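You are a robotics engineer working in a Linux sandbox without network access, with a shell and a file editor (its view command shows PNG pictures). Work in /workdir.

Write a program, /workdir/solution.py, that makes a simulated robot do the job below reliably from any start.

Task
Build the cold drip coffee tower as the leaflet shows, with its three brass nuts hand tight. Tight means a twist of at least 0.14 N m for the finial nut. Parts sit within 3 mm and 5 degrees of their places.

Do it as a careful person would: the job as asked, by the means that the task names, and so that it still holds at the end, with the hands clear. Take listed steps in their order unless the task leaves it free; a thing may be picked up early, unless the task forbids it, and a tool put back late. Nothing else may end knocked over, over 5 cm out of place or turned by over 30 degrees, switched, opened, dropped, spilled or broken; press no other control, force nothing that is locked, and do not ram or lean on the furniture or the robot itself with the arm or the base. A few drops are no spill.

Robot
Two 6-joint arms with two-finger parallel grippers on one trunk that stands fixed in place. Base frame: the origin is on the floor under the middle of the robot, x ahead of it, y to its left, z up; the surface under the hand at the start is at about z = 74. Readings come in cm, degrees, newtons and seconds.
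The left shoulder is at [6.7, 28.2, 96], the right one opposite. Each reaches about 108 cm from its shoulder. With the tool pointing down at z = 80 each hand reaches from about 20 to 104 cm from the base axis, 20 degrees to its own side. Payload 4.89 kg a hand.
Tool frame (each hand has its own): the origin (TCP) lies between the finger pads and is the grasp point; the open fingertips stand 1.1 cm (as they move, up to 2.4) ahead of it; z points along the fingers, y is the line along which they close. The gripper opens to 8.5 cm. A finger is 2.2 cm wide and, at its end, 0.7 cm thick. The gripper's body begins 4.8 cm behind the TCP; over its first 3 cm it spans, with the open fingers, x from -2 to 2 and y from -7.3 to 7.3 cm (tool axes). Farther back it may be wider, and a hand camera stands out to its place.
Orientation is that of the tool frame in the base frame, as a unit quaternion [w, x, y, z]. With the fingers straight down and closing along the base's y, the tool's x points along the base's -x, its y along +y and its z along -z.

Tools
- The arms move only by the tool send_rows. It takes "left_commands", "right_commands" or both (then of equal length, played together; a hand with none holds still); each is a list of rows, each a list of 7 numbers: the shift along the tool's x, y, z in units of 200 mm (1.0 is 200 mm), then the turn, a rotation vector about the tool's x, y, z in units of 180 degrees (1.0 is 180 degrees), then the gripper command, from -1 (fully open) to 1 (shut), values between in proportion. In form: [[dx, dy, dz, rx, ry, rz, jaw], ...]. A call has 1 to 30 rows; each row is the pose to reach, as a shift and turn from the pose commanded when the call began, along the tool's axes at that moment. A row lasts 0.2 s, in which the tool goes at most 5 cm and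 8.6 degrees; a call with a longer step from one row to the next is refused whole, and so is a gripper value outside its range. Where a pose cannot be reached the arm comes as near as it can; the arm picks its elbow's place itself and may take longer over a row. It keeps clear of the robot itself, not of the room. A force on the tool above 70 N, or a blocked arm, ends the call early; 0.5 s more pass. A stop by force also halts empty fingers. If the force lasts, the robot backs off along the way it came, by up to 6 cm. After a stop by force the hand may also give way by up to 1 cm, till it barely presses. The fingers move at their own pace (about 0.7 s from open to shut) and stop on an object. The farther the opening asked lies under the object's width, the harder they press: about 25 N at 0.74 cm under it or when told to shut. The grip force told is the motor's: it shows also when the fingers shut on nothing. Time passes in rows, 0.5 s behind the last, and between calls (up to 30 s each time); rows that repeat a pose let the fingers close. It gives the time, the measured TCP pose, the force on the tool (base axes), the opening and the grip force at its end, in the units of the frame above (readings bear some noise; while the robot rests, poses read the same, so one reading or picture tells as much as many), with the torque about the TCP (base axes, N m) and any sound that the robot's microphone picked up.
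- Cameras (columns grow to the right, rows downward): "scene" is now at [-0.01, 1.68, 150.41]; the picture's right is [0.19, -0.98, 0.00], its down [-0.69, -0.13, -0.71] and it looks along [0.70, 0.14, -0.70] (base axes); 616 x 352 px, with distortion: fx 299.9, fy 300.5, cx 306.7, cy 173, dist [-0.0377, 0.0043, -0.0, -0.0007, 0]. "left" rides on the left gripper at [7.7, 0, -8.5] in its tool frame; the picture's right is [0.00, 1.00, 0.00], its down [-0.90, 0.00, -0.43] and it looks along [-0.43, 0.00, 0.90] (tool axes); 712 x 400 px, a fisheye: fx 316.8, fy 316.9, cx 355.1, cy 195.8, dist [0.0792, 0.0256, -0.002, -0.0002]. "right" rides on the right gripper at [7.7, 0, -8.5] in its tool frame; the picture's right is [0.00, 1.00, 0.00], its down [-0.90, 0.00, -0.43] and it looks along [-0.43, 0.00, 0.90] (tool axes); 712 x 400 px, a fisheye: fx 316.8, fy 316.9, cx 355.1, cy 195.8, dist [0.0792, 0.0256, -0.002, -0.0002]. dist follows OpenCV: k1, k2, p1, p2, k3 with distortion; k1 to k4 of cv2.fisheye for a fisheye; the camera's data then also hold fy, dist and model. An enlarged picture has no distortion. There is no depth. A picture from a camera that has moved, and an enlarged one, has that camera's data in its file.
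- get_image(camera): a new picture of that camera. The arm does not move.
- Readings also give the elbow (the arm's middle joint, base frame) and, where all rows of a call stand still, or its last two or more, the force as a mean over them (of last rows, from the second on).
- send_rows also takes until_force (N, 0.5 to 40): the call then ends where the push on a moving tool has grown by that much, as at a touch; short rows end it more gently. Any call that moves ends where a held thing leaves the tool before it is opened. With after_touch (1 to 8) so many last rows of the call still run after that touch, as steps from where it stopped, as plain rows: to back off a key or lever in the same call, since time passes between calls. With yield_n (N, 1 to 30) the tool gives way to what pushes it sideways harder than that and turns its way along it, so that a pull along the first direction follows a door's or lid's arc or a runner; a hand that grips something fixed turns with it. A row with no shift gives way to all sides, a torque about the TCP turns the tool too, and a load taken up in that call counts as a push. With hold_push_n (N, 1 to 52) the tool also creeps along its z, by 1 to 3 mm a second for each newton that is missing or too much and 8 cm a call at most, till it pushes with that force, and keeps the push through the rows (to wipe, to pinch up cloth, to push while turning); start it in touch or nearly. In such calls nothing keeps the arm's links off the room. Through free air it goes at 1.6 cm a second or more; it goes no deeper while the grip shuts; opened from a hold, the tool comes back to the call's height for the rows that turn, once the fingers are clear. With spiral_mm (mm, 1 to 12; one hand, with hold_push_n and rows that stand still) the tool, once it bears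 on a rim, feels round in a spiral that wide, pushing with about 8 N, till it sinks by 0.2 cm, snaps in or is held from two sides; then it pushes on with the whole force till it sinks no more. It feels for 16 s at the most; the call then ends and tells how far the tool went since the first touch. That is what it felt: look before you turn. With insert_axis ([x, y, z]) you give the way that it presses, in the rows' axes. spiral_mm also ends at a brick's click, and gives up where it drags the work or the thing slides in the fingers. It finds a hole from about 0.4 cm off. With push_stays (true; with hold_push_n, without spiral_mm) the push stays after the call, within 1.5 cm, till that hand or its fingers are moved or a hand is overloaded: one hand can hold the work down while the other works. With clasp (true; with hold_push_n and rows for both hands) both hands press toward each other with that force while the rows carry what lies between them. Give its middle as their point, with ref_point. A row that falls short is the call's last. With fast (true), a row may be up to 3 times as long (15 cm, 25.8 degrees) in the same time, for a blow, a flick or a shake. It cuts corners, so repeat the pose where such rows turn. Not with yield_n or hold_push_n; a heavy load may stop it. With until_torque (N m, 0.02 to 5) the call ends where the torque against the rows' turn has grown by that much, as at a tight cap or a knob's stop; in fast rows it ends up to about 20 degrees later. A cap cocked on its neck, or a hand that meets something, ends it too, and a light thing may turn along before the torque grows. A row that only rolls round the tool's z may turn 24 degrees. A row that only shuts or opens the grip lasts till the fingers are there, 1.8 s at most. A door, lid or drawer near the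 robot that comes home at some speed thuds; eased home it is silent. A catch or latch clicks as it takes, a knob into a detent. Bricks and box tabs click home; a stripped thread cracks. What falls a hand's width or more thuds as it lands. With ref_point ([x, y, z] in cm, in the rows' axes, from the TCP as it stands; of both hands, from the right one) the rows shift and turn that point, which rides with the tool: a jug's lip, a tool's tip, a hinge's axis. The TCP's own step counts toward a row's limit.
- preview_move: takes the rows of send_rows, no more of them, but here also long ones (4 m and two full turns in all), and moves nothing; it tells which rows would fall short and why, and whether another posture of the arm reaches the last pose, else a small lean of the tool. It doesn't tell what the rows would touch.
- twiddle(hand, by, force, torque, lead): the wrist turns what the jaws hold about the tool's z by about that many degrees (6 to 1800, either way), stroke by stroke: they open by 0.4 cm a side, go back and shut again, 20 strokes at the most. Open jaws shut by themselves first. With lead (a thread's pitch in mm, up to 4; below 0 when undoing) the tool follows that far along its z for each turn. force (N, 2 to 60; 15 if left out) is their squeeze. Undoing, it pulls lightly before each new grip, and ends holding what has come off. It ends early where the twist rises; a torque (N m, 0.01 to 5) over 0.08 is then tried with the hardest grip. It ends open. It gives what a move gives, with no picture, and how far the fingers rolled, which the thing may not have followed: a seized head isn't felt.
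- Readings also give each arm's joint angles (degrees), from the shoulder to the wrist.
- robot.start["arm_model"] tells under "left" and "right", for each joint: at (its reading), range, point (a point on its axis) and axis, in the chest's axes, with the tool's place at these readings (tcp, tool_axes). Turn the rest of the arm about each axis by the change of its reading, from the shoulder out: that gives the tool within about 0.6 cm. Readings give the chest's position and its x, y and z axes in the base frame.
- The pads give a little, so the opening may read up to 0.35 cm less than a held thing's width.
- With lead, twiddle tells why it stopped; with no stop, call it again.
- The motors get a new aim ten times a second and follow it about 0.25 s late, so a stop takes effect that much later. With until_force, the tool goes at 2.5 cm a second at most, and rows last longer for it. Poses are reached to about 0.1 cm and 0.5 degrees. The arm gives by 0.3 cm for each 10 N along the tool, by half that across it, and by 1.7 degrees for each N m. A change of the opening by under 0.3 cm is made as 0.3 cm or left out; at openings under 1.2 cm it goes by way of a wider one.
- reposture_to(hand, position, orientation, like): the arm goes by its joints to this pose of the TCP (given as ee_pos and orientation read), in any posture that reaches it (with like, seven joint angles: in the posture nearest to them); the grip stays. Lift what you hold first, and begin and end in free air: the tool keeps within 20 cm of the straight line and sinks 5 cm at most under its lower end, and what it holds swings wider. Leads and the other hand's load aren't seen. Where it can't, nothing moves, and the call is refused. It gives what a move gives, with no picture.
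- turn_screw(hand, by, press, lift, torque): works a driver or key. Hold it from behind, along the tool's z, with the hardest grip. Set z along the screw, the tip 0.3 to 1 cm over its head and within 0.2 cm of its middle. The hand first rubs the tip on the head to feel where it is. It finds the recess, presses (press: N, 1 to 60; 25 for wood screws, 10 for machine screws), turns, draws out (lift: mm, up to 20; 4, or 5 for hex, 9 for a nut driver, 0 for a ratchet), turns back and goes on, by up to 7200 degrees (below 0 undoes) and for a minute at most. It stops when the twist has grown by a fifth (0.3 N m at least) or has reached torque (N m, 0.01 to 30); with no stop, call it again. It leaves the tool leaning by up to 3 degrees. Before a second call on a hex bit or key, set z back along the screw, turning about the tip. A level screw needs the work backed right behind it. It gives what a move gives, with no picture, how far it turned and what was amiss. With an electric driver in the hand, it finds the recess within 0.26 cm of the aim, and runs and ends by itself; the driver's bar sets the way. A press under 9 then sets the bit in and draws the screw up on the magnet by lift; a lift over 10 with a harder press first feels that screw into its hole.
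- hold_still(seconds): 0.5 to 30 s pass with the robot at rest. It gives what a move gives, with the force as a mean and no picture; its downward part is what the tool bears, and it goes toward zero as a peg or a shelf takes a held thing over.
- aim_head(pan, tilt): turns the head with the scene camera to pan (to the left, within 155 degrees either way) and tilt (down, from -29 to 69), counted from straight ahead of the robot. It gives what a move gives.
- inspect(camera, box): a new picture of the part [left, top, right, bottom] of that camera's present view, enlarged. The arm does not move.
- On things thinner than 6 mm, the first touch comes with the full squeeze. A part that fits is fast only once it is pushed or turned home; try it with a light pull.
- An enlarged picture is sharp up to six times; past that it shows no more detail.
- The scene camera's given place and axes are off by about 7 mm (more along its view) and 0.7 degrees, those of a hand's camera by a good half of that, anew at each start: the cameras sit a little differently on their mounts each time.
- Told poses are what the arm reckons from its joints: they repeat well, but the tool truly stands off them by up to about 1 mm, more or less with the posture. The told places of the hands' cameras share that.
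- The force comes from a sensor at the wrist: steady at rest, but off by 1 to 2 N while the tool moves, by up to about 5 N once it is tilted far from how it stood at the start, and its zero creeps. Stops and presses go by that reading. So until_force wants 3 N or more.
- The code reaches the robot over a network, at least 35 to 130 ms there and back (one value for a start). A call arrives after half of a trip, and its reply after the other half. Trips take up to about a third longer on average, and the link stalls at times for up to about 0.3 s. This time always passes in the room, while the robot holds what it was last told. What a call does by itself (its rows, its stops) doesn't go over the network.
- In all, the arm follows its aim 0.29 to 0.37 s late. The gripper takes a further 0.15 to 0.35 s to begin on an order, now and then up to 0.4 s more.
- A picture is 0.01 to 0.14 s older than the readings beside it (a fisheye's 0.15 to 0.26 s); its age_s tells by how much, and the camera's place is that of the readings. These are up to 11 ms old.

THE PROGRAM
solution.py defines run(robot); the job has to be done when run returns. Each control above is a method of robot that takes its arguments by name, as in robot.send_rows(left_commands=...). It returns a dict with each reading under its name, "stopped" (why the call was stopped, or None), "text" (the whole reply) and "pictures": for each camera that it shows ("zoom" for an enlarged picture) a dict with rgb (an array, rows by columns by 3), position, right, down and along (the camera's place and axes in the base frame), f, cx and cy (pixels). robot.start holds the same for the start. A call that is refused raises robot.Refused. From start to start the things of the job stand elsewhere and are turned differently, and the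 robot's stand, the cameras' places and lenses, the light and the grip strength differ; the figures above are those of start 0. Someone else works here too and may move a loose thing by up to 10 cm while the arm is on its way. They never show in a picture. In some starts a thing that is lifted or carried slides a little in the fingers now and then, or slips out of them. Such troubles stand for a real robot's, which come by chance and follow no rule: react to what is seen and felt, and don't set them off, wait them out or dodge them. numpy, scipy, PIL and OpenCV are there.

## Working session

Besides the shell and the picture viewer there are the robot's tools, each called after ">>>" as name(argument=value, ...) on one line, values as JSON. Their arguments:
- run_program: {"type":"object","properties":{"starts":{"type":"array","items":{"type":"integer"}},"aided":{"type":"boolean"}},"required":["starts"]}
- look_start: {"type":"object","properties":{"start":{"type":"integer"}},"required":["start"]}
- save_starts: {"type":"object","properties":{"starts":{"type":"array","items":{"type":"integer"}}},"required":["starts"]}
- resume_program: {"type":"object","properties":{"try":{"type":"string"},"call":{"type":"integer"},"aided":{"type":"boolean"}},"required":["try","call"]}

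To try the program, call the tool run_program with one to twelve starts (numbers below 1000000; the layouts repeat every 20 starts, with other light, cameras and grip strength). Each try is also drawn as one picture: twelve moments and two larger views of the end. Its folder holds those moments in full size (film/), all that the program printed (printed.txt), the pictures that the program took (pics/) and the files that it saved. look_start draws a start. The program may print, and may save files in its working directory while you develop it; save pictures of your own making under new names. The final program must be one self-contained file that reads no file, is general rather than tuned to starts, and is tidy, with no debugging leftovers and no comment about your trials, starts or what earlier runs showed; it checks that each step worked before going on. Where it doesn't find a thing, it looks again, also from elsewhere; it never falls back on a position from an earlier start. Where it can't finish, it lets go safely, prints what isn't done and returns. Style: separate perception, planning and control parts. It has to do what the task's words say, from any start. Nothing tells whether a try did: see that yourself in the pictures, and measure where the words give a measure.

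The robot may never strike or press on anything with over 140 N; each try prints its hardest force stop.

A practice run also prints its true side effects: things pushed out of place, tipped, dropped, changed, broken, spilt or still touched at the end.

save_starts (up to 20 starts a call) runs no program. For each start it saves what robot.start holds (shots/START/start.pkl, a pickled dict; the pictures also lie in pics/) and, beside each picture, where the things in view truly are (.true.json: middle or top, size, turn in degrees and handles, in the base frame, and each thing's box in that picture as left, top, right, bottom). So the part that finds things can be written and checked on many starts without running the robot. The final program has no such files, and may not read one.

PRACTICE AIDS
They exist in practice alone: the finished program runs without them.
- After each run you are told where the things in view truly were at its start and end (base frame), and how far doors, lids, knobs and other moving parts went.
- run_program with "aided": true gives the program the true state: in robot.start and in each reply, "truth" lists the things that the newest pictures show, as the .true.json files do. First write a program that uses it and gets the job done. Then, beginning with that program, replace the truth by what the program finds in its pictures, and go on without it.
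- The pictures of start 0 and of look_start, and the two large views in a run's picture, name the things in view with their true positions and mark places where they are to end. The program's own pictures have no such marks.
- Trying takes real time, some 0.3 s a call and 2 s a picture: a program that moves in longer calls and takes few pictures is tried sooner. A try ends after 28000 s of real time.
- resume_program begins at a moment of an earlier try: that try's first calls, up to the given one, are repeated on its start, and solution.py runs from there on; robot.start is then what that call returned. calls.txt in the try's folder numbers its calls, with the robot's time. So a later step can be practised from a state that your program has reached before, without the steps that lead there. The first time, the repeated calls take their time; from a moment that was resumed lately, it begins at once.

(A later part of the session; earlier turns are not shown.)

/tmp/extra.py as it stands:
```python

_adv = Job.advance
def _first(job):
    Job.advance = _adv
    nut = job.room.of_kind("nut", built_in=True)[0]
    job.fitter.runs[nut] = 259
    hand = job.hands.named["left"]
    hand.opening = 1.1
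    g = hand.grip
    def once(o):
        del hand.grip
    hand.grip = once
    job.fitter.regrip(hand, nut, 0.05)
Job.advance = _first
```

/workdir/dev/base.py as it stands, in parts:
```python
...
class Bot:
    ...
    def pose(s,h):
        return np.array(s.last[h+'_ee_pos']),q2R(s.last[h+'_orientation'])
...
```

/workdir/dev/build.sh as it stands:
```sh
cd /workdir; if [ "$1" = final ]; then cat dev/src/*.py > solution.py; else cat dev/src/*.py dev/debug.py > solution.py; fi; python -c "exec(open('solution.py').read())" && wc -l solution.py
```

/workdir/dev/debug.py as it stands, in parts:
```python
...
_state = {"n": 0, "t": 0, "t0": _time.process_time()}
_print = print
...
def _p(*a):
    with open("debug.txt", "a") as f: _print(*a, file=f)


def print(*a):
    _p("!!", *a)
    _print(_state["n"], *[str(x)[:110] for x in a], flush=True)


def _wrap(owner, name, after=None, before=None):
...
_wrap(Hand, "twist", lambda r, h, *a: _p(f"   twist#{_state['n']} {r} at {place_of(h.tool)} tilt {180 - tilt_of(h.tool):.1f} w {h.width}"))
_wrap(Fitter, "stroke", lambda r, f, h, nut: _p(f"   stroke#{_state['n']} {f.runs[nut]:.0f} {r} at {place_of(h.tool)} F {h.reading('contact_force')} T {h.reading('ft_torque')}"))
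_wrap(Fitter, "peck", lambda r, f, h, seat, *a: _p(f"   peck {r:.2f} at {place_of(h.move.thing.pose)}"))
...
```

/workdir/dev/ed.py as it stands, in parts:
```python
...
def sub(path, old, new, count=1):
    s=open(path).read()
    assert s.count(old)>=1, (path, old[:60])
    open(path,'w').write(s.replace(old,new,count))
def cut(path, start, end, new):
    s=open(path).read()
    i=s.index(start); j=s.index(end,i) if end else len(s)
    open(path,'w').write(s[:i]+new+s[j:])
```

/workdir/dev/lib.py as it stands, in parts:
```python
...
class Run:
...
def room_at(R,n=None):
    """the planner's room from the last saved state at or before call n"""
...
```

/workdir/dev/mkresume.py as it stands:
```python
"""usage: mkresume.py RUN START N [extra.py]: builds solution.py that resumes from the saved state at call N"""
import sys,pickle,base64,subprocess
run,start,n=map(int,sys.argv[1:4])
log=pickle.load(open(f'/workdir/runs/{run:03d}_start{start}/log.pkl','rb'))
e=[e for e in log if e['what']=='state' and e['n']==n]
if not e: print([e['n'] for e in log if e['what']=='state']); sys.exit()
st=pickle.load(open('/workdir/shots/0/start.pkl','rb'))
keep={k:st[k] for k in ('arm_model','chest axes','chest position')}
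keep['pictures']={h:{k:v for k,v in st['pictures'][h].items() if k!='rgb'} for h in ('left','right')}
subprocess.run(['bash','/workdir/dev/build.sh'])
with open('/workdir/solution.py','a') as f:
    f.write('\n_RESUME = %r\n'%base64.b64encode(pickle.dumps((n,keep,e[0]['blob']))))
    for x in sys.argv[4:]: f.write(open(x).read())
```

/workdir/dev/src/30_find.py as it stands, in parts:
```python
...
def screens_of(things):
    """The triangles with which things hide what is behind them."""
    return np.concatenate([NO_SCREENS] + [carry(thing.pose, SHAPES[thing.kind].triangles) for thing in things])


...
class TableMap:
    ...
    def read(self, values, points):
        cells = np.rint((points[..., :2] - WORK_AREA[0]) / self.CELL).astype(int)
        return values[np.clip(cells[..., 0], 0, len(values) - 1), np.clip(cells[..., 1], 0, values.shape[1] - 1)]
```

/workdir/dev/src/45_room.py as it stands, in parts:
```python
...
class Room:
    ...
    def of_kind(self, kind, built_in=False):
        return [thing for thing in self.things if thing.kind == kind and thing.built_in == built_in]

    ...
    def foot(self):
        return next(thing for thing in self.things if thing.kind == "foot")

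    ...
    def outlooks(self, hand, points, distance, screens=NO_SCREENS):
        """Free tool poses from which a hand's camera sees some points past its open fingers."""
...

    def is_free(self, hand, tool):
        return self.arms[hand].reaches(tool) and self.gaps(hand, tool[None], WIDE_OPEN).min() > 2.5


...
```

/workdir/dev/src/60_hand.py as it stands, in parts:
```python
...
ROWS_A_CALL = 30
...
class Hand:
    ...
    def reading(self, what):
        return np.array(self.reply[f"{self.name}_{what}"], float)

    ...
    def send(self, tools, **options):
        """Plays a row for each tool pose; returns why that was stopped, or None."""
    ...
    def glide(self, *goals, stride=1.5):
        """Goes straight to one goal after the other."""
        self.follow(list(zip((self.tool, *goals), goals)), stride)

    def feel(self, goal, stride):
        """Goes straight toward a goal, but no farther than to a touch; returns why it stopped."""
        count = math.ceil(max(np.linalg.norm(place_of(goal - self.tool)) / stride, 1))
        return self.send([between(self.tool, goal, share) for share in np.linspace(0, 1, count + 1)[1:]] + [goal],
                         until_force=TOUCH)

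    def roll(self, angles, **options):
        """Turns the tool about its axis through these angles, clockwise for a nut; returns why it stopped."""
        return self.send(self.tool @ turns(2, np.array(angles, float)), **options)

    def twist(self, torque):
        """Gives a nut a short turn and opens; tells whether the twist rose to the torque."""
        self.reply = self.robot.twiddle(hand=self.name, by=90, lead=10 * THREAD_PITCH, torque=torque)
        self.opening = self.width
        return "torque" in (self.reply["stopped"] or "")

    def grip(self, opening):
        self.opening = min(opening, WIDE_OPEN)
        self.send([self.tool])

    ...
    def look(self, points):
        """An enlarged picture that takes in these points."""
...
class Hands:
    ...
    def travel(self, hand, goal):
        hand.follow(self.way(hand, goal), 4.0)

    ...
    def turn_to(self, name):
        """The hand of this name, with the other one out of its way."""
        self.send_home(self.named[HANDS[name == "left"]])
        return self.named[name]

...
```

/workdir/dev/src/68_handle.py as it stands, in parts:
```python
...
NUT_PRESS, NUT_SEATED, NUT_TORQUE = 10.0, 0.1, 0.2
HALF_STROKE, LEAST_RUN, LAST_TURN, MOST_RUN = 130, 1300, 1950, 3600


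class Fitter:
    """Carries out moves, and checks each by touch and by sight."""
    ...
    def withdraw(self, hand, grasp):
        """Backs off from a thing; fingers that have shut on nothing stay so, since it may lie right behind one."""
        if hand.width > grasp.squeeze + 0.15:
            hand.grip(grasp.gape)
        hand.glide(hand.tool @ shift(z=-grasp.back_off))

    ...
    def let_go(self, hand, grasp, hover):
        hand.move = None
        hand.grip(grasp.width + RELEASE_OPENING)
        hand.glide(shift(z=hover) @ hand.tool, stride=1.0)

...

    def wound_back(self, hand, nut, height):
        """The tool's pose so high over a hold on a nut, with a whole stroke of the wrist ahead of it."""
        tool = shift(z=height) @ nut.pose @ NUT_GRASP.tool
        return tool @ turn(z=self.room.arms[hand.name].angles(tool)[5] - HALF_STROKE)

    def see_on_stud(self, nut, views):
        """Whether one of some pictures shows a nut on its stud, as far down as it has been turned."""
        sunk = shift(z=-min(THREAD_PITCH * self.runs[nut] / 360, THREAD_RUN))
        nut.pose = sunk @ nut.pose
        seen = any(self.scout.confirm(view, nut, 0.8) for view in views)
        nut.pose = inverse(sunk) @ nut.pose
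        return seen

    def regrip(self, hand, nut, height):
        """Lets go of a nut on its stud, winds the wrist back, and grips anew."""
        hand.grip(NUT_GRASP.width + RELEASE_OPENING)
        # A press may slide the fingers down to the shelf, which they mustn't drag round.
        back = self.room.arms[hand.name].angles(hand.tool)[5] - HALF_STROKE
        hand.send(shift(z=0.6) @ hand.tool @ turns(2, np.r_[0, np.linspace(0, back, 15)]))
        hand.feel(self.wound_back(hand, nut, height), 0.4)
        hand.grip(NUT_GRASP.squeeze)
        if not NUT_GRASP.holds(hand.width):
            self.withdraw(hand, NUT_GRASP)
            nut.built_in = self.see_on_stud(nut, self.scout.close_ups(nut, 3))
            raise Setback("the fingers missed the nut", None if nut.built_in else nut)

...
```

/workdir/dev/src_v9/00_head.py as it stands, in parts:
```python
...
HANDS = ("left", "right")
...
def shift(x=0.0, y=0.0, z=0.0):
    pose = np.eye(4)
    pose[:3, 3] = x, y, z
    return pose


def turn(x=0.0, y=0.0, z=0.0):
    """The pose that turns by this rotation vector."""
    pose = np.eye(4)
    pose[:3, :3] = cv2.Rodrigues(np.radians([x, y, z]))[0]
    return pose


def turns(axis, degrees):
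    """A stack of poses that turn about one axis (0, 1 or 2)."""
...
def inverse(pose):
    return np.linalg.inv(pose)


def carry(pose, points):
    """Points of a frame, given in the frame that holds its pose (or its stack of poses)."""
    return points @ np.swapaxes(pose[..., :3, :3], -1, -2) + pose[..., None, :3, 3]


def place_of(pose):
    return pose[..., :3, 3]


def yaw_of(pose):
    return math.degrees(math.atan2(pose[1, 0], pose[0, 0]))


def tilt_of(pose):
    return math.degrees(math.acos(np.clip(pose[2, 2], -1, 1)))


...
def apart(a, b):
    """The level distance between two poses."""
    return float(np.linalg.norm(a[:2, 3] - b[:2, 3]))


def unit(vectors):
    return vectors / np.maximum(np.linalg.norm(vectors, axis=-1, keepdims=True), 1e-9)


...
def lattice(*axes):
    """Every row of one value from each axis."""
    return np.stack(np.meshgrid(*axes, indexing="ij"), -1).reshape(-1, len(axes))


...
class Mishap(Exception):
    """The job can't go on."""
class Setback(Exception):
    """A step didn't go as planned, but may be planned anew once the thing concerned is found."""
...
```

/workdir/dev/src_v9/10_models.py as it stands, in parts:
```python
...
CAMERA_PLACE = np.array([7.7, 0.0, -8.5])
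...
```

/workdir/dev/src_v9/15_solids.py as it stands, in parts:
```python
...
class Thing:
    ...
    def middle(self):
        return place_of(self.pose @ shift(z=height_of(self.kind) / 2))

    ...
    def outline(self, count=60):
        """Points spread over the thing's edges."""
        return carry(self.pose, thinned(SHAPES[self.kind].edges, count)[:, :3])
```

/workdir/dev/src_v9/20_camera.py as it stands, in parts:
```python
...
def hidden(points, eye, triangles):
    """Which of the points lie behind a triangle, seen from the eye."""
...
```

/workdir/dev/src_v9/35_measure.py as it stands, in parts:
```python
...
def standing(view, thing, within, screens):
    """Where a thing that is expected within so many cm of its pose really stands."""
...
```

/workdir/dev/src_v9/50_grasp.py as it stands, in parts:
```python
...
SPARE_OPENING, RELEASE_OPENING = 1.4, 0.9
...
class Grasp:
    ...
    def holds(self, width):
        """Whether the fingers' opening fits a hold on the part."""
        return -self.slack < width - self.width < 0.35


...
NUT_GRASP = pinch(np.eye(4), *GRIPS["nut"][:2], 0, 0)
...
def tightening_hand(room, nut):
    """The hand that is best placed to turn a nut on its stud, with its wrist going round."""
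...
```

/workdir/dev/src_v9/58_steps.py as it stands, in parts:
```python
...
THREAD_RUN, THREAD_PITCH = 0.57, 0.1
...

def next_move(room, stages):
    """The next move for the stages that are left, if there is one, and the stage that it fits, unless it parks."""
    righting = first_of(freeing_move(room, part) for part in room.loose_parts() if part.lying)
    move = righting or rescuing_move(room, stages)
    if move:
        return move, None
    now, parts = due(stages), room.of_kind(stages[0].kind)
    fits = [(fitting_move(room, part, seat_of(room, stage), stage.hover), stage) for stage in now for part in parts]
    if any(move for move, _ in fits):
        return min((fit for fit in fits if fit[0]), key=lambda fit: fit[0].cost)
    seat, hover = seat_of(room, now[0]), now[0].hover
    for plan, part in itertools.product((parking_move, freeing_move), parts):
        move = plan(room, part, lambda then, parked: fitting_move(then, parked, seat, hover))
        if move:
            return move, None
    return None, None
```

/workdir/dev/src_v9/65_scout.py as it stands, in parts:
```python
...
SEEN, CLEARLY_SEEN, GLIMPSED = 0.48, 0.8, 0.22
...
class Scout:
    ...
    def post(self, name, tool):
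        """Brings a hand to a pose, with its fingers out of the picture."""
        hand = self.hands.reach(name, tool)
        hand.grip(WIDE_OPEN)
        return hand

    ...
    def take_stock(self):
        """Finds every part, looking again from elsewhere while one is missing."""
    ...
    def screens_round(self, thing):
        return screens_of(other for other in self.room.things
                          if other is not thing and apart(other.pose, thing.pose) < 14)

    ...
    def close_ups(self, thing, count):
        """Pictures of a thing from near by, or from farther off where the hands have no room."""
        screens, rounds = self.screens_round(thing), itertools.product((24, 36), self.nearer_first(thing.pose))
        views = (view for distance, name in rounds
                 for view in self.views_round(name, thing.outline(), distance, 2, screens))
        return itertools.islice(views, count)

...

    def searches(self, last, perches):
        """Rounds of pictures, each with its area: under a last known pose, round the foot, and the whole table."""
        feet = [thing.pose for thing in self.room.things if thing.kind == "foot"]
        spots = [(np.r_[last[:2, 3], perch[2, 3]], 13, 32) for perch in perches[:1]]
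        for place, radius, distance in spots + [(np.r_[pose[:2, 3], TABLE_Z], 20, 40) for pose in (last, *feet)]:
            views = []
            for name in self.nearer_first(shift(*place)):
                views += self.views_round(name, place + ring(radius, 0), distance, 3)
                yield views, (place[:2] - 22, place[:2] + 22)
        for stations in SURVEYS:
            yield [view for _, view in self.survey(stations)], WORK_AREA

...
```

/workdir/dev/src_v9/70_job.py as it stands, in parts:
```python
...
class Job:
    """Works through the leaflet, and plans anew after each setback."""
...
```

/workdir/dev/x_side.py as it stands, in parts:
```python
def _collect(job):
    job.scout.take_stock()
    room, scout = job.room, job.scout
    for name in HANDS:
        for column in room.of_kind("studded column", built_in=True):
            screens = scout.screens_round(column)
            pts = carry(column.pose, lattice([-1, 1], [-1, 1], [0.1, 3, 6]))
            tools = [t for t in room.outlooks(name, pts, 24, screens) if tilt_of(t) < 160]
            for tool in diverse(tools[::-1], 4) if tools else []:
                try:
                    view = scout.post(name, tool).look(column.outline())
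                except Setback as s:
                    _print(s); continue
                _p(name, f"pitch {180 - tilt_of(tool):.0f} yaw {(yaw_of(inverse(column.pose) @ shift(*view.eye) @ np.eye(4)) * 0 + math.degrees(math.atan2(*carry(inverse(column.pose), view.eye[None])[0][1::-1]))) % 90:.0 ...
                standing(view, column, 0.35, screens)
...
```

```bash
cd /workdir; grep "see#\|pitch" runs/052_start91/debug.txt | cut -c1-150 | paste - - | sed 's/studded column//'
```

```text
left pitch 45 yaw 27	   see#539 * at [81.42 11.19 89.  ] moved [ 0.04  0.02 -0.  ] rot [ 0.   -0.   -5.09] score 0.96
left pitch 28 yaw 56	   see#542 * at [81.41 11.18 89.  ] moved [ 0.04  0.01 -0.  ] rot [ 0.   -0.   -5.63] score 0.90
left pitch 28 yaw 27	   see#545 * at [81.4  11.19 89.  ] moved [ 0.03  0.02 -0.  ] rot [ 0.   -0.   -5.75] score 0.89
left pitch 45 yaw 86	   see#548 * at [71.86 16.07 89.  ] moved [ 0.07 -0.06 -0.  ] rot [ 0.   -0.   -1.87] score 0.94
left pitch 28 yaw 57	   see#552 * at [71.89 16.14 89.  ] moved [ 0.1   0.01 -0.  ] rot [ 0.   -0.    0.95] score 0.88
left pitch 28 yaw 57	   see#556 * at [71.91 16.11 89.  ] moved [ 0.12 -0.02 -0.  ] rot [0.   0.   0.66] score 0.92
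left pitch 45 yaw 27	   see#559 * at [71.86 16.14 89.  ] moved [ 0.07  0.01 -0.  ] rot [ 0.  -0.   1.3] score 0.85
left pitch 45 yaw 86	   see#562 * at [72.29  5.42 89.  ] moved [ 0.11  0.06 -0.  ] rot [ 0.  -0.  -1.8] score 0.94
left pitch 28 yaw 27	   see#566 * at [72.33  5.41 89.  ] moved [ 0.15  0.05 -0.  ] rot [-0.    0.   -3.63] score 0.86
left pitch 45 yaw 57	   see#569 * at [72.29  5.37 89.  ] moved [ 0.11  0.01 -0.  ] rot [ 0.    0.   -3.53] score 0.92
left pitch 28 yaw 27	   see#572 * at [72.31  5.38 89.  ] moved [ 0.13  0.02 -0.  ] rot [ 0.    0.   -3.36] score 0.82
right pitch 45 yaw 28	   see#576 * at [81.36 11.15 89.  ] moved [-0.02 -0.02 -0.  ] rot [-0.   -0.   -5.72] score 0.96
right pitch 28 yaw 28	   see#579 * at [81.36 11.13 89.  ] moved [-0.02 -0.04 -0.  ] rot [-0.   -0.   -5.37] score 0.93
right pitch 45 yaw 88	   see#583 * at [71.75 16.13 89.  ] moved [-0.04  0.01 -0.  ] rot [-0.    0.    0.57] score 0.94
right pitch 28 yaw 58	   see#586 * at [71.8  16.07 89.  ] moved [ 0.   -0.06 -0.  ] rot [0.   0.   0.81] score 0.94
right pitch 45 yaw 28	   see#589 * at [71.76 16.07 89.  ] moved [-0.03 -0.06 -0.  ] rot [-0.   0.   1.4] score 0.85
right pitch 28 yaw 88	   see#592 * at [71.86 16.06 89.  ] moved [ 0.06 -0.07 -0.  ] rot [-0.    0.    1.82] score 0.91
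right pitch 45 yaw 88	   see#595 * at [72.15  5.35 89.  ] moved [-0.03 -0.01 -0.  ] rot [-0.   0.  -5.6] score 0.95
right pitch 28 yaw 58	   see#599 * at [72.17  5.37 89.  ] moved [-0.01  0.01 -0.  ] rot [ 0.   -0.   -3.64] score 0.83
right pitch 28 yaw 58	   see#602 * at [72.21  5.35 89.  ] moved [ 0.03 -0.01 -0.  ] rot [-0.   -0.   -3.54] score 0.84
right pitch 45 yaw 28	   see#605 * at [72.25  5.41 89.  ] moved [ 0.06  0.05 -0.  ] rot [-0.   -0.   -3.92] score 0.79
```

```bash
cd /workdir && python - <<'E'
exec(open('/workdir/dev/ed.py').read())
sub('45_room.py', '''    def is_free(self, hand, tool):''', '''    def corner_outlooks(self, column, screens):
        """Hands and tool poses that see a column under its shelf; first those that face a corner, as its turn shows best so."""
        points = carry(column.pose, lattice([-1, 1], [-1, 1], [0, 3, 6]))

        def merit(outlook):
            eye = place_of(outlook[1] @ shift(*CAMERA_PLACE))
            x, y, _ = unit(carry(inverse(column.pose), eye[None])[0])
            return abs(x * y) - 0.3 * hidden(points, eye, screens).mean()

        return sorted(((hand, tool) for hand, distance in itertools.product(HANDS, (24, 32))
                       for tool in self.outlooks(hand, points, distance, screens)), key=merit, reverse=True)

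    def is_free(self, hand, tool):''')
sub('45_room.py', '''"""Hands and tool poses that see a column under its shelf; first those that face a corner, as its turn shows best so."""''',
 '''"""Hands and tool poses that see a column under its shelf; those that face a corner show its turn best."""''')
sub('65_scout.py', '''    def searches(self, last, perches):''', '''    def skew_of(self, column):
        """By how much a column of the tower is seen to stand out of square with the foot."""
        screens = self.screens_round(column)
        for name, tool in self.room.corner_outlooks(column, screens)[:3]:
            seen = standing(self.post(name, tool).look(column.outline()), column, 0.35, screens)
            if seen.score > SEEN:
                return (yaw_of(seen.pose) - yaw_of(self.room.foot.pose) + 45) % 90 - 45
        print(f"The {column.kind} doesn't show well enough to tell whether it stands square.")
        return 0.0

    def searches(self, last, perches):''')
sub('68_handle.py', '''HALF_STROKE, LEAST_RUN, LAST_TURN, MOST_RUN = 130, 1300, 1950, 3600
''', '''HALF_STROKE, LEAST_RUN, LAST_TURN, MOST_RUN = 130, 1300, 1950, 3600
COLUMN_PLAY, MOST_SKEW = 6.0, 3.8
''')
cut('68_handle.py', '''    def wound_back(self, hand, nut, height):''', '''    def see_on_stud''', '''    def wound_back(self, hand, nut, height, wrist=HALF_STROKE):
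        """The tool's pose so high over a hold on a nut, with the wrist rolled back so far from its middle."""
        tool = shift(z=height) @ nut.pose @ NUT_GRASP.tool
        return tool @ turn(z=self.room.arms[hand.name].angles(tool)[5] - wrist)

''')
cut('68_handle.py', '''    def regrip(self, hand, nut, height):''', None, '''    def regrip(self, hand, nut, height, wrist=HALF_STROKE):
        """Lets go of a nut on its stud, winds the wrist back, and grips anew."""
        hand.grip(NUT_GRASP.width + RELEASE_OPENING)
        # A press may slide the fingers down to the shelf, which they mustn't drag round.
        back = self.room.arms[hand.name].angles(hand.tool)[5] - wrist
        hand.send(shift(z=0.6) @ hand.tool @ turns(2, np.r_[0, np.linspace(0, back, 15)]))
        hand.feel(self.wound_back(hand, nut, height, wrist), 0.4)
        hand.grip(NUT_GRASP.squeeze)
        if not NUT_GRASP.holds(hand.width):
            self.withdraw(hand, NUT_GRASP)
            nut.built_in = self.see_on_stud(nut, self.scout.close_ups(nut, 3))
            raise Setback("the fingers missed the nut", None if nut.built_in else nut)

    def stroke(self, hand, nut, play):
        """Turns a nut on, with a press that keeps its column from turning along; tells whether it seated."""
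        arm, pace = self.room.arms[hand.name], 10 if self.runs[nut] < LAST_TURN else 6
        first = arm.angles(hand.tool)[5]
        # Unpressed, the column follows the nut: it is taken to the front of its play, and from there back to square.
        hand.roll([7, 14, 14, 14, 14 - play / 2, 14 - play])
        angles = np.arange(ROWS_A_CALL - 4) * pace
        stop = hand.roll([0, 0, 0, *angles], hold_push_n=NUT_PRESS, until_torque=NUT_SEATED)
        self.runs[nut] += max(first - arm.angles(hand.tool)[5], 60)
        return bool(stop)

    def come_over(self, nut):
        """Brings a hand just over a nut on its stud."""
        hand = self.hands.turn_to(tightening_hand(self.room, nut))
        hand.opening = NUT_GRASP.gape
        self.hands.travel(hand, self.wound_back(hand, nut, 4))
        self.see_on_stud(nut, [hand.look(nut.outline())])
        hand.glide(self.wound_back(hand, nut, 3))
        return hand

    def slacken(self, hand, nut):
        self.regrip(hand, nut, 0.15 - THREAD_RUN, wrist=0)
        hand.roll(np.linspace(0, -HALF_STROKE, 20))
        self.runs[nut] -= HALF_STROKE

    def run_down(self, hand, nut, play):
        """Screws a nut down; it has to come tight after its full run of thread."""
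        resists = False
        while not resists and self.runs[nut] < MOST_RUN:
            self.regrip(hand, nut, 0.05)
            if self.stroke(hand, nut, play):
                self.regrip(hand, nut, 0.15 - THREAD_RUN)
                resists = hand.twist(NUT_TORQUE)
        self.let_go(hand, NUT_GRASP, 5)
        if not resists or self.runs[nut] < LEAST_RUN:
            raise Mishap("a nut doesn't run down its thread")

    def tighten(self, nut):
        """Tightens a nut that sits on its stud, and does so anew while its column ends out of square."""
        column, play = column_under(self.room, nut), COLUMN_PLAY
        for again in range(4):
            hand = self.come_over(nut)
            if again:
                self.slacken(hand, nut)
            self.run_down(hand, nut, play)
            skew = self.scout.skew_of(column)
            if abs(skew) < MOST_SKEW:
                break
            print(f"A studded column stands {abs(skew):.0f} degrees out of square.")
            play = float(np.clip(play - 0.5 * skew, 2, 12))
        nut.pose, nut.tight = shift(z=-THREAD_RUN) @ nut.pose, True
''')
sub('58_steps.py', '''def next_move(room, stages):''', '''def column_under(room, nut):
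    return min(room.of_kind("studded column", built_in=True), key=lambda column: apart(column.pose, nut.pose))


def next_move(room, stages):''')
E
cat > /tmp/t.py <<'E'
exec(open('/workdir/dev/lib.py').read())
import re,time
for run,ss in ((47,range(76,84)),(48,range(84,92))):
  for s in ss:
    R=Run(run,s)
    n=int(re.search(r'\[(\d+) [^\]]*\] FIT valve',open(R.dir+'/debug.txt').read()).group(1))
    room=room_at(R,n); room=room[0] if isinstance(room,tuple) else room
    out=[];t0=time.time()
    for c in room.of_kind('studded column',built_in=True):
        screens=screens_of(o for o in room.things if o is not c and apart(o.pose,c.pose)<14)
        pts=carry(c.pose,lattice([-1,1],[-1,1],[0.1,3,6]))
        o=room.corner_outlooks(c,screens)[:2]
        def az(t): 
            x,y,_=carry(inverse(c.pose),place_of(t@shift(*CAMERA_PLACE))[None])[0]; return math.degrees(math.atan2(y,x))%90
        out.append(' '.join(f"{h[0]}{180-tilt_of(t):.0f}/az{az(t):.0f}/{hidden(pts,place_of(t@shift(*CAMERA_PLACE)),screens).mean():.1f}" for h,t in o))
    print(s,out,round(time.time()-t0,1))
E
python /tmp/t.py
```

```text
76 ['l45/az38/0.1 r45/az38/0.1', 'l45/az39/0.4 l45/az69/0.2', 'l45/az39/0.1 r45/az39/0.1'] 1.5
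77 ['l45/az50/0.1 l45/az50/0.1', 'l45/az50/0.1 r45/az50/0.1', 'l45/az50/0.1 r45/az50/0.1'] 1.5
78 ['l45/az39/0.4 r45/az69/0.2', 'l45/az39/0.1 r45/az39/0.1', 'l45/az38/0.1 l45/az38/0.1'] 1.9
79 ['l45/az47/0.1 r45/az47/0.1', 'r45/az47/0.1 l45/az47/0.1', 'l45/az48/0.1 l45/az48/0.1'] 1.9
80 ['l45/az35/0.4 l45/az65/0.2', 'l45/az34/0.1 l45/az34/0.1', 'l45/az36/0.1 l45/az36/0.1'] 1.7
81 ['l45/az31/0.1 l45/az31/0.1', 'l45/az31/0.1 r45/az31/0.1', 'l45/az32/0.1 r45/az32/0.1'] 2.0
82 ['r45/az14/0.1 r45/az14/0.1', 'l45/az45/0.1 l45/az45/0.1', 'l45/az45/0.1 r45/az45/0.1'] 1.7
83 ['l45/az55/0.1 l45/az55/0.1', 'r45/az56/0.1 l45/az56/0.1', 'l45/az55/0.1 r45/az55/0.1'] 1.7
84 ['l45/az75/0.0 r45/az15/0.1', 'l45/az45/0.1 r45/az45/0.1', 'l45/az45/0.1 l45/az45/0.1'] 1.9
85 ['l45/az57/0.1 l45/az57/0.1', 'l45/az57/0.1 r45/az57/0.1', 'l45/az57/0.1 l45/az57/0.1'] 1.8
86 ['l45/az48/0.1 l45/az48/0.1', 'r45/az48/0.1 l45/az48/0.1', 'r45/az48/0.1 l45/az48/0.1'] 1.7
87 ['l45/az48/0.1 r45/az48/0.1', 'l45/az47/0.4 r45/az47/0.4', 'l45/az48/0.1 r45/az48/0.1'] 1.8
88 ['l45/az45/0.1 l45/az45/0.1', 'l45/az45/0.1 r45/az45/0.1', 'r45/az45/0.1 l45/az45/0.1'] 1.6
89 ['l45/az42/0.1 r45/az42/0.1', 'l45/az42/0.4 l45/az72/0.2', 'l45/az43/0.1 r45/az43/0.1'] 1.7
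90 ['l45/az55/0.1 r45/az55/0.1', 'l45/az56/0.1 r45/az56/0.1', 'r45/az57/0.1 r45/az57/0.1'] 1.5
91 ['l45/az58/0.1 r45/az28/0.1', 'l45/az58/0.1 r45/az58/0.1', 'l45/az58/0.1 r45/az58/0.1'] 1.5
```

```bash
cd /workdir && cat >> dev/debug.py <<'E'


_wrap(Scout, "skew_of", lambda r, s, c: _p(f"   skew {r:.1f}"))
_wrap(Fitter, "slacken", lambda r, f, h, nut: _p(f"   slackened F {h.reading('contact_force')} T {h.reading('ft_torque')}"))
E
sed -i 's/^_wrap(Fitter, "stroke", lambda r, f, h, nut:/_wrap(Fitter, "stroke", lambda r, f, h, nut, play:/' dev/debug.py
cat > dev/x_trace.py <<'E'

def _yaws(hand, tag):
    r = hand.robot.get_image(camera="scene")
    th = r.get("truth") or []
    foot = _state["b"].room.foot
    out = []
    for t in th:
        if "column" in t["name"] and np.hypot(*(np.array(t["centre"][:2]) - hand.tool[:2, 3])) < 3:
            out.append(f"{t['name'][:4]} {(t['yaw'] - yaw_of(foot.pose) + 45) % 90 - 45:.1f}")
    _print(_state["n"], tag, out, f"z {hand.tool[2, 3]:.2f}", flush=True)
_wrap(Hand, "twist", lambda r, h, *a: _yaws(h, "twist"))
_wrap(Fitter, "slacken", lambda r, f, h, *a: _yaws(h, "slack"))
_wrap(Scout, "skew_of", lambda r, s, c: _print("seen", round(r, 1)))
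def _collect(job):
    global MOST_SKEW
    MOST_SKEW = 0
    job.scout.take_stock()
    f = job.fitter
    inner = Fitter.run_down
    for nut in sorted(job.room.of_kind("nut", built_in=True), key=lambda n: -n.pose[0, 3])[:2]:
        nut.pose, nut.tight, f.runs[nut] = shift(z=THREAD_RUN) @ nut.pose, False, 2210
        def first(*a): f.run_down = lambda *a: inner(f, *a)
        f.run_down = first
        f.tighten(nut)
Job.build = _collect
Job.leave = lambda s: None
E
python dev/mkresume.py 48 91 535 dev/x_trace.py
```

```text
2771 solution.py
```

>>> resume_program(try="048_start91", call=535, aided=true)

```text
start 91: the program ran to its end; ended at 1966 s after 176 calls; force stops 0; side effects: none; picture: runs/053_start91/film.png
truly, at the start (base frame, cm): tower foot middle [77.2, 13.3, 75.7], turned 157.0 degrees; long column middle [84.5, -17.7, 82.2], turned -76.0 degrees; studded column middle [78.7, -19.1, 81.2], turned -76.0 degrees; long column middle [85.8, -22.7, 82.2], turned -76.0 degrees; studded column middle [79.9, -24.2, 81.2], turned -76.0 degrees; long column middle [87.0, -27.8, 82.2], turned -76.0 degrees; studded column middle [81.1, -29.2, 81.2], turned -76.0 degrees; tower shelf middle [73.3, 33.5, 76.0], turned 14.0 degrees; tower shelf middle [94.7, 33.0, 76.0], turned -86.0 degrees; carafe middle [85.8, 52.5, 78.0], turned 169.0 degrees; carafe funnel middle [64.3, 48.2, 75.0], turned -87.0 degrees; filter holder middle [73.0, 49.2, 75.5], turned -147.0 degrees; filter disc middle [92.6, 9.0, 75.1], turned 0.0 degrees; amber grounds barrel middle [99.7, -19.1, 76.9], turned 36.0 degrees; drip spreader middle [66.7, -25.7, 74.8], turned 161.0 degrees; drip valve middle [64.0, -8.3, 75.7], turned -129.0 degrees
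truly, at the end (base frame, cm): tower foot middle [74.7, 10.0, 75.7], turned 152.0 degrees; long column middle [81.4, 11.1, 83.3], turned -28.0 degrees; studded column middle [81.4, 11.1, 95.2], turned -119.0 degrees; long column middle [71.9, 16.1, 83.2], turned -28.0 degrees; studded column middle [71.9, 16.1, 95.2], turned 62.0 degrees; long column middle [72.3, 5.4, 83.2], turned 63.0 degrees; studded column middle [72.3, 5.4, 95.2], turned 65.0 degrees; tower shelf middle [74.4, 9.5, 99.6], turned 152.0 degrees; tower shelf middle [74.4, 9.5, 88.4], turned 152.0 degrees; carafe middle [75.2, 10.9, 80.0], turned 131.0 degrees; carafe funnel middle [75.2, 10.9, 84.1], turned -125.0 degrees; filter holder middle [75.1, 10.8, 89.0], turned -166.0 degrees; amber grounds barrel middle [75.0, 10.9, 92.7], turned 58.0 degrees; drip spreader middle [74.9, 10.8, 95.7], turned 174.0 degrees; drip valve middle [64.0, -8.3, 75.7], turned -129.0 degrees; water flask middle [99.6, -1.0, 78.5], turned -63.0 degrees
seen -5.9
542 A studded column stands 6 degrees out of square.
552 slack ['long -3.3', 'stud -0.3'] z 102.95
564 twist ['long -2.3', 'stud -2.3'] z 102.91
seen -1.8
570 A studded column stands 2 degrees out of square.
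580 slack ['long -1.3', 'stud 2.7'] z 102.93
592 twist ['long -1.3', 'stud -3.3'] z 102.97
seen -3.3
598 A studded column stands 3 degrees out of square.
608 slack ['long -1.3', 'stud 0.7'] z 102.91
620 twist ['long -0.3', 'stud -1.3'] z 102.94
seen -1.0
626 A studded column stands 1 degrees out of square.
seen -3.8
633 A studded column stands 4 degrees out of square.
642 slack ['long -1.3', 'stud 2.7'] z 102.98
654 twist ['long -1.3', 'stud -1.3'] z 102.92
seen -1.7
659 A studded column stands 2 degrees out of square.
668 slack ['long -0.3', 'stud 3.7'] z 102.95
680 twist ['long -0.3', 'stud -0.3'] z 102.93
seen -0.1
685 A studded column stands 0 degrees out of square.
694 slack ['long 2.7', 'stud 6.7'] z 103.01
706 twist ['long 0.7', 'stud 2.7'] z 102.96
seen 2.4
711 A studded column stands 2 degrees out of square.
711 Not done: valve, water glass, lid
```

```bash
cd /workdir; grep -v "feel#\|grip " runs/053_start91/debug.txt | cut -c1-150 | head -70
```

```text
[535 t=0] TIGHTEN [ 81.38  11.13 100.77]
   see#537 nut* at [ 81.48  11.17 100.2 ] moved [0.1  0.04 0.  ] rot [0. 0. 0.] score 0.93
   see#542 studded column* at [81.42 11.17 89.  ] moved [ 0.04 -0.01 -0.  ] rot [ 0.   -0.   -5.65] score 0.88
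   skew -5.9
!! A studded column stands 6 degrees out of square.
   see#545 nut* at [ 81.45  11.17 100.2 ] moved [-0.03  0.    0.  ] rot [-0.  0.  0.] score 0.96
   slackened F [-1.5  0.4  2.2] T [-0.05 -0.16  0.  ]
   TEXT 552 taken
   STOP 558 send_rows stopped in row 23 (left hand): the torque grew by the amount asked; the commanded pose is now the measured one
   stroke#558 2188 True at [ 81.43  11.18 103.19] F [-1.   0.6  0.4] T [-0.04 -0.14 -0.08]
   STOP 563 twiddle the twist at the wrist rose to the torque asked for
   TEXT 563 fingers rolled: 52.0 | strokes: 2
   twist#563 True at [ 81.46  11.17 102.91] tilt 0.3 w 3.37
   TEXT 564 taken
   see#570 studded column* at [81.43 11.15 89.  ] moved [ 0.06 -0.02 -0.  ] rot [ 0.   -0.   -1.58] score 0.88
   skew -1.8
!! A studded column stands 2 degrees out of square.
   see#573 nut* at [ 81.45  11.11 100.2 ] moved [ 0.   -0.06  0.  ] rot [0. 0. 0.] score 0.96
   slackened F [-1.3  1.  -0.9] T [-0.12 -0.12  0.01]
   TEXT 580 taken
   STOP 586 send_rows stopped in row 23 (left hand): the torque grew by the amount asked; the commanded pose is now the measured one
   stroke#586 2166 True at [ 81.44  11.12 103.18] F [-1.1  1.   0.6] T [-0.02 -0.08 -0.06]
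   STOP 591 twiddle the twist at the wrist rose to the torque asked for
   TEXT 591 fingers rolled: 52.0 | strokes: 2
   twist#591 True at [ 81.49  11.13 102.97] tilt 0.2 w 3.4
   TEXT 592 taken
   see#598 studded column* at [81.42 11.14 89.  ] moved [ 0.04 -0.03 -0.  ] rot [ 0.   -0.   -3.07] score 0.88
   skew -3.3
!! A studded column stands 3 degrees out of square.
   see#601 nut* at [ 81.45  11.15 100.2 ] moved [0.   0.03 0.  ] rot [0. 0. 0.] score 0.97
   slackened F [-1.1  0.4 -0.7] T [-0.04 -0.11  0.  ]
   TEXT 608 taken
   STOP 614 send_rows stopped in row 22 (left hand): the torque grew by the amount asked; the commanded pose is now the measured one
   stroke#614 2140 True at [ 81.46  11.14 103.1 ] F [-0.9  0.5  0.7] T [-0.02 -0.04 -0.05]
   STOP 619 twiddle the twist at the wrist rose to the torque asked for
   TEXT 619 fingers rolled: 52.0 | strokes: 2
   twist#619 True at [ 81.53  11.2  102.94] tilt 0.2 w 3.4
   TEXT 620 taken
   see#626 studded column* at [81.45 11.1  89.  ] moved [ 0.07 -0.07 -0.  ] rot [ 0.   -0.   -0.71] score 0.91
   skew -1.0
!! A studded column stands 1 degrees out of square.
[626 t=1739] TIGHTEN [ 72.29   5.41 100.77]
   see#629 nut* at [ 72.3    5.41 100.2 ] moved [ 0.01 -0.    0.  ] rot [ 0. -0. -0.] score 0.93
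   see#633 studded column* at [72.28  5.43 89.  ] moved [0.1  0.07 0.  ] rot [ 0.    0.   -3.97] score 0.85
   skew -3.8
!! A studded column stands 4 degrees out of square.
   see#635 nut* at [ 72.31   5.4  100.2 ] moved [ 0.   -0.01  0.  ] rot [ 0. -0. -0.] score 0.97
   slackened F [-0.2 -0.6 -0.3] T [-0.12  0.    0.01]
   TEXT 642 taken
   STOP 648 send_rows stopped in row 19 (left hand): the torque grew by the amount asked; the commanded pose is now the measured one
   stroke#648 2170 True at [ 72.35   5.39 103.25] F [ 0.1  1.1 -0.2] T [-0.18 -0.06 -0.05]
   STOP 653 twiddle the twist at the wrist rose to the torque asked for
   TEXT 653 fingers rolled: 8.0 | strokes: 2
   twist#653 True at [ 72.26   5.39 102.92] tilt 0.3 w 3.28
   TEXT 654 taken
   see#659 studded column* at [72.28  5.42 89.  ] moved [ 0.1   0.06 -0.  ] rot [-0.   -0.   -1.89] score 0.79
   skew -1.7
!! A studded column stands 2 degrees out of square.
   see#661 nut* at [ 72.27   5.44 100.2 ] moved [-0.04  0.04  0.  ] rot [ 0.  0. -0.] score 0.93
   slackened F [ 0.2 -0.3 -0.5] T [-0.03  0.    0.01]
   TEXT 668 taken
   STOP 674 send_rows stopped in row 19 (left hand): the torque grew by the amount asked; the commanded pose is now the measured one
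   stroke#674 2131 True at [ 72.32   5.34 103.06] F [-0.3  0.8  0.5] T [-0.09 -0.09 -0.06]
   STOP 679 twiddle the twist at the wrist rose to the torque asked for
   TEXT 679 fingers rolled: 9.0 | strokes: 2
   twist#679 True at [ 72.23   5.47 102.93] tilt 0.2 w 3.28
   TEXT 680 taken
   see#685 studded column* at [72.25  5.45 89.  ] moved [0.06 0.09 0.  ] rot [-0.   -0.   -0.31] score 0.80
   skew -0.1
!! A studded column stands 0 degrees out of square.
```

```bash
cd /workdir && cp -r dev/src dev/src_v10 && bash dev/build.sh && awk 'length>120{print FILENAME": "FNR}' dev/src/*.py
```

```text
2771 solution.py
```

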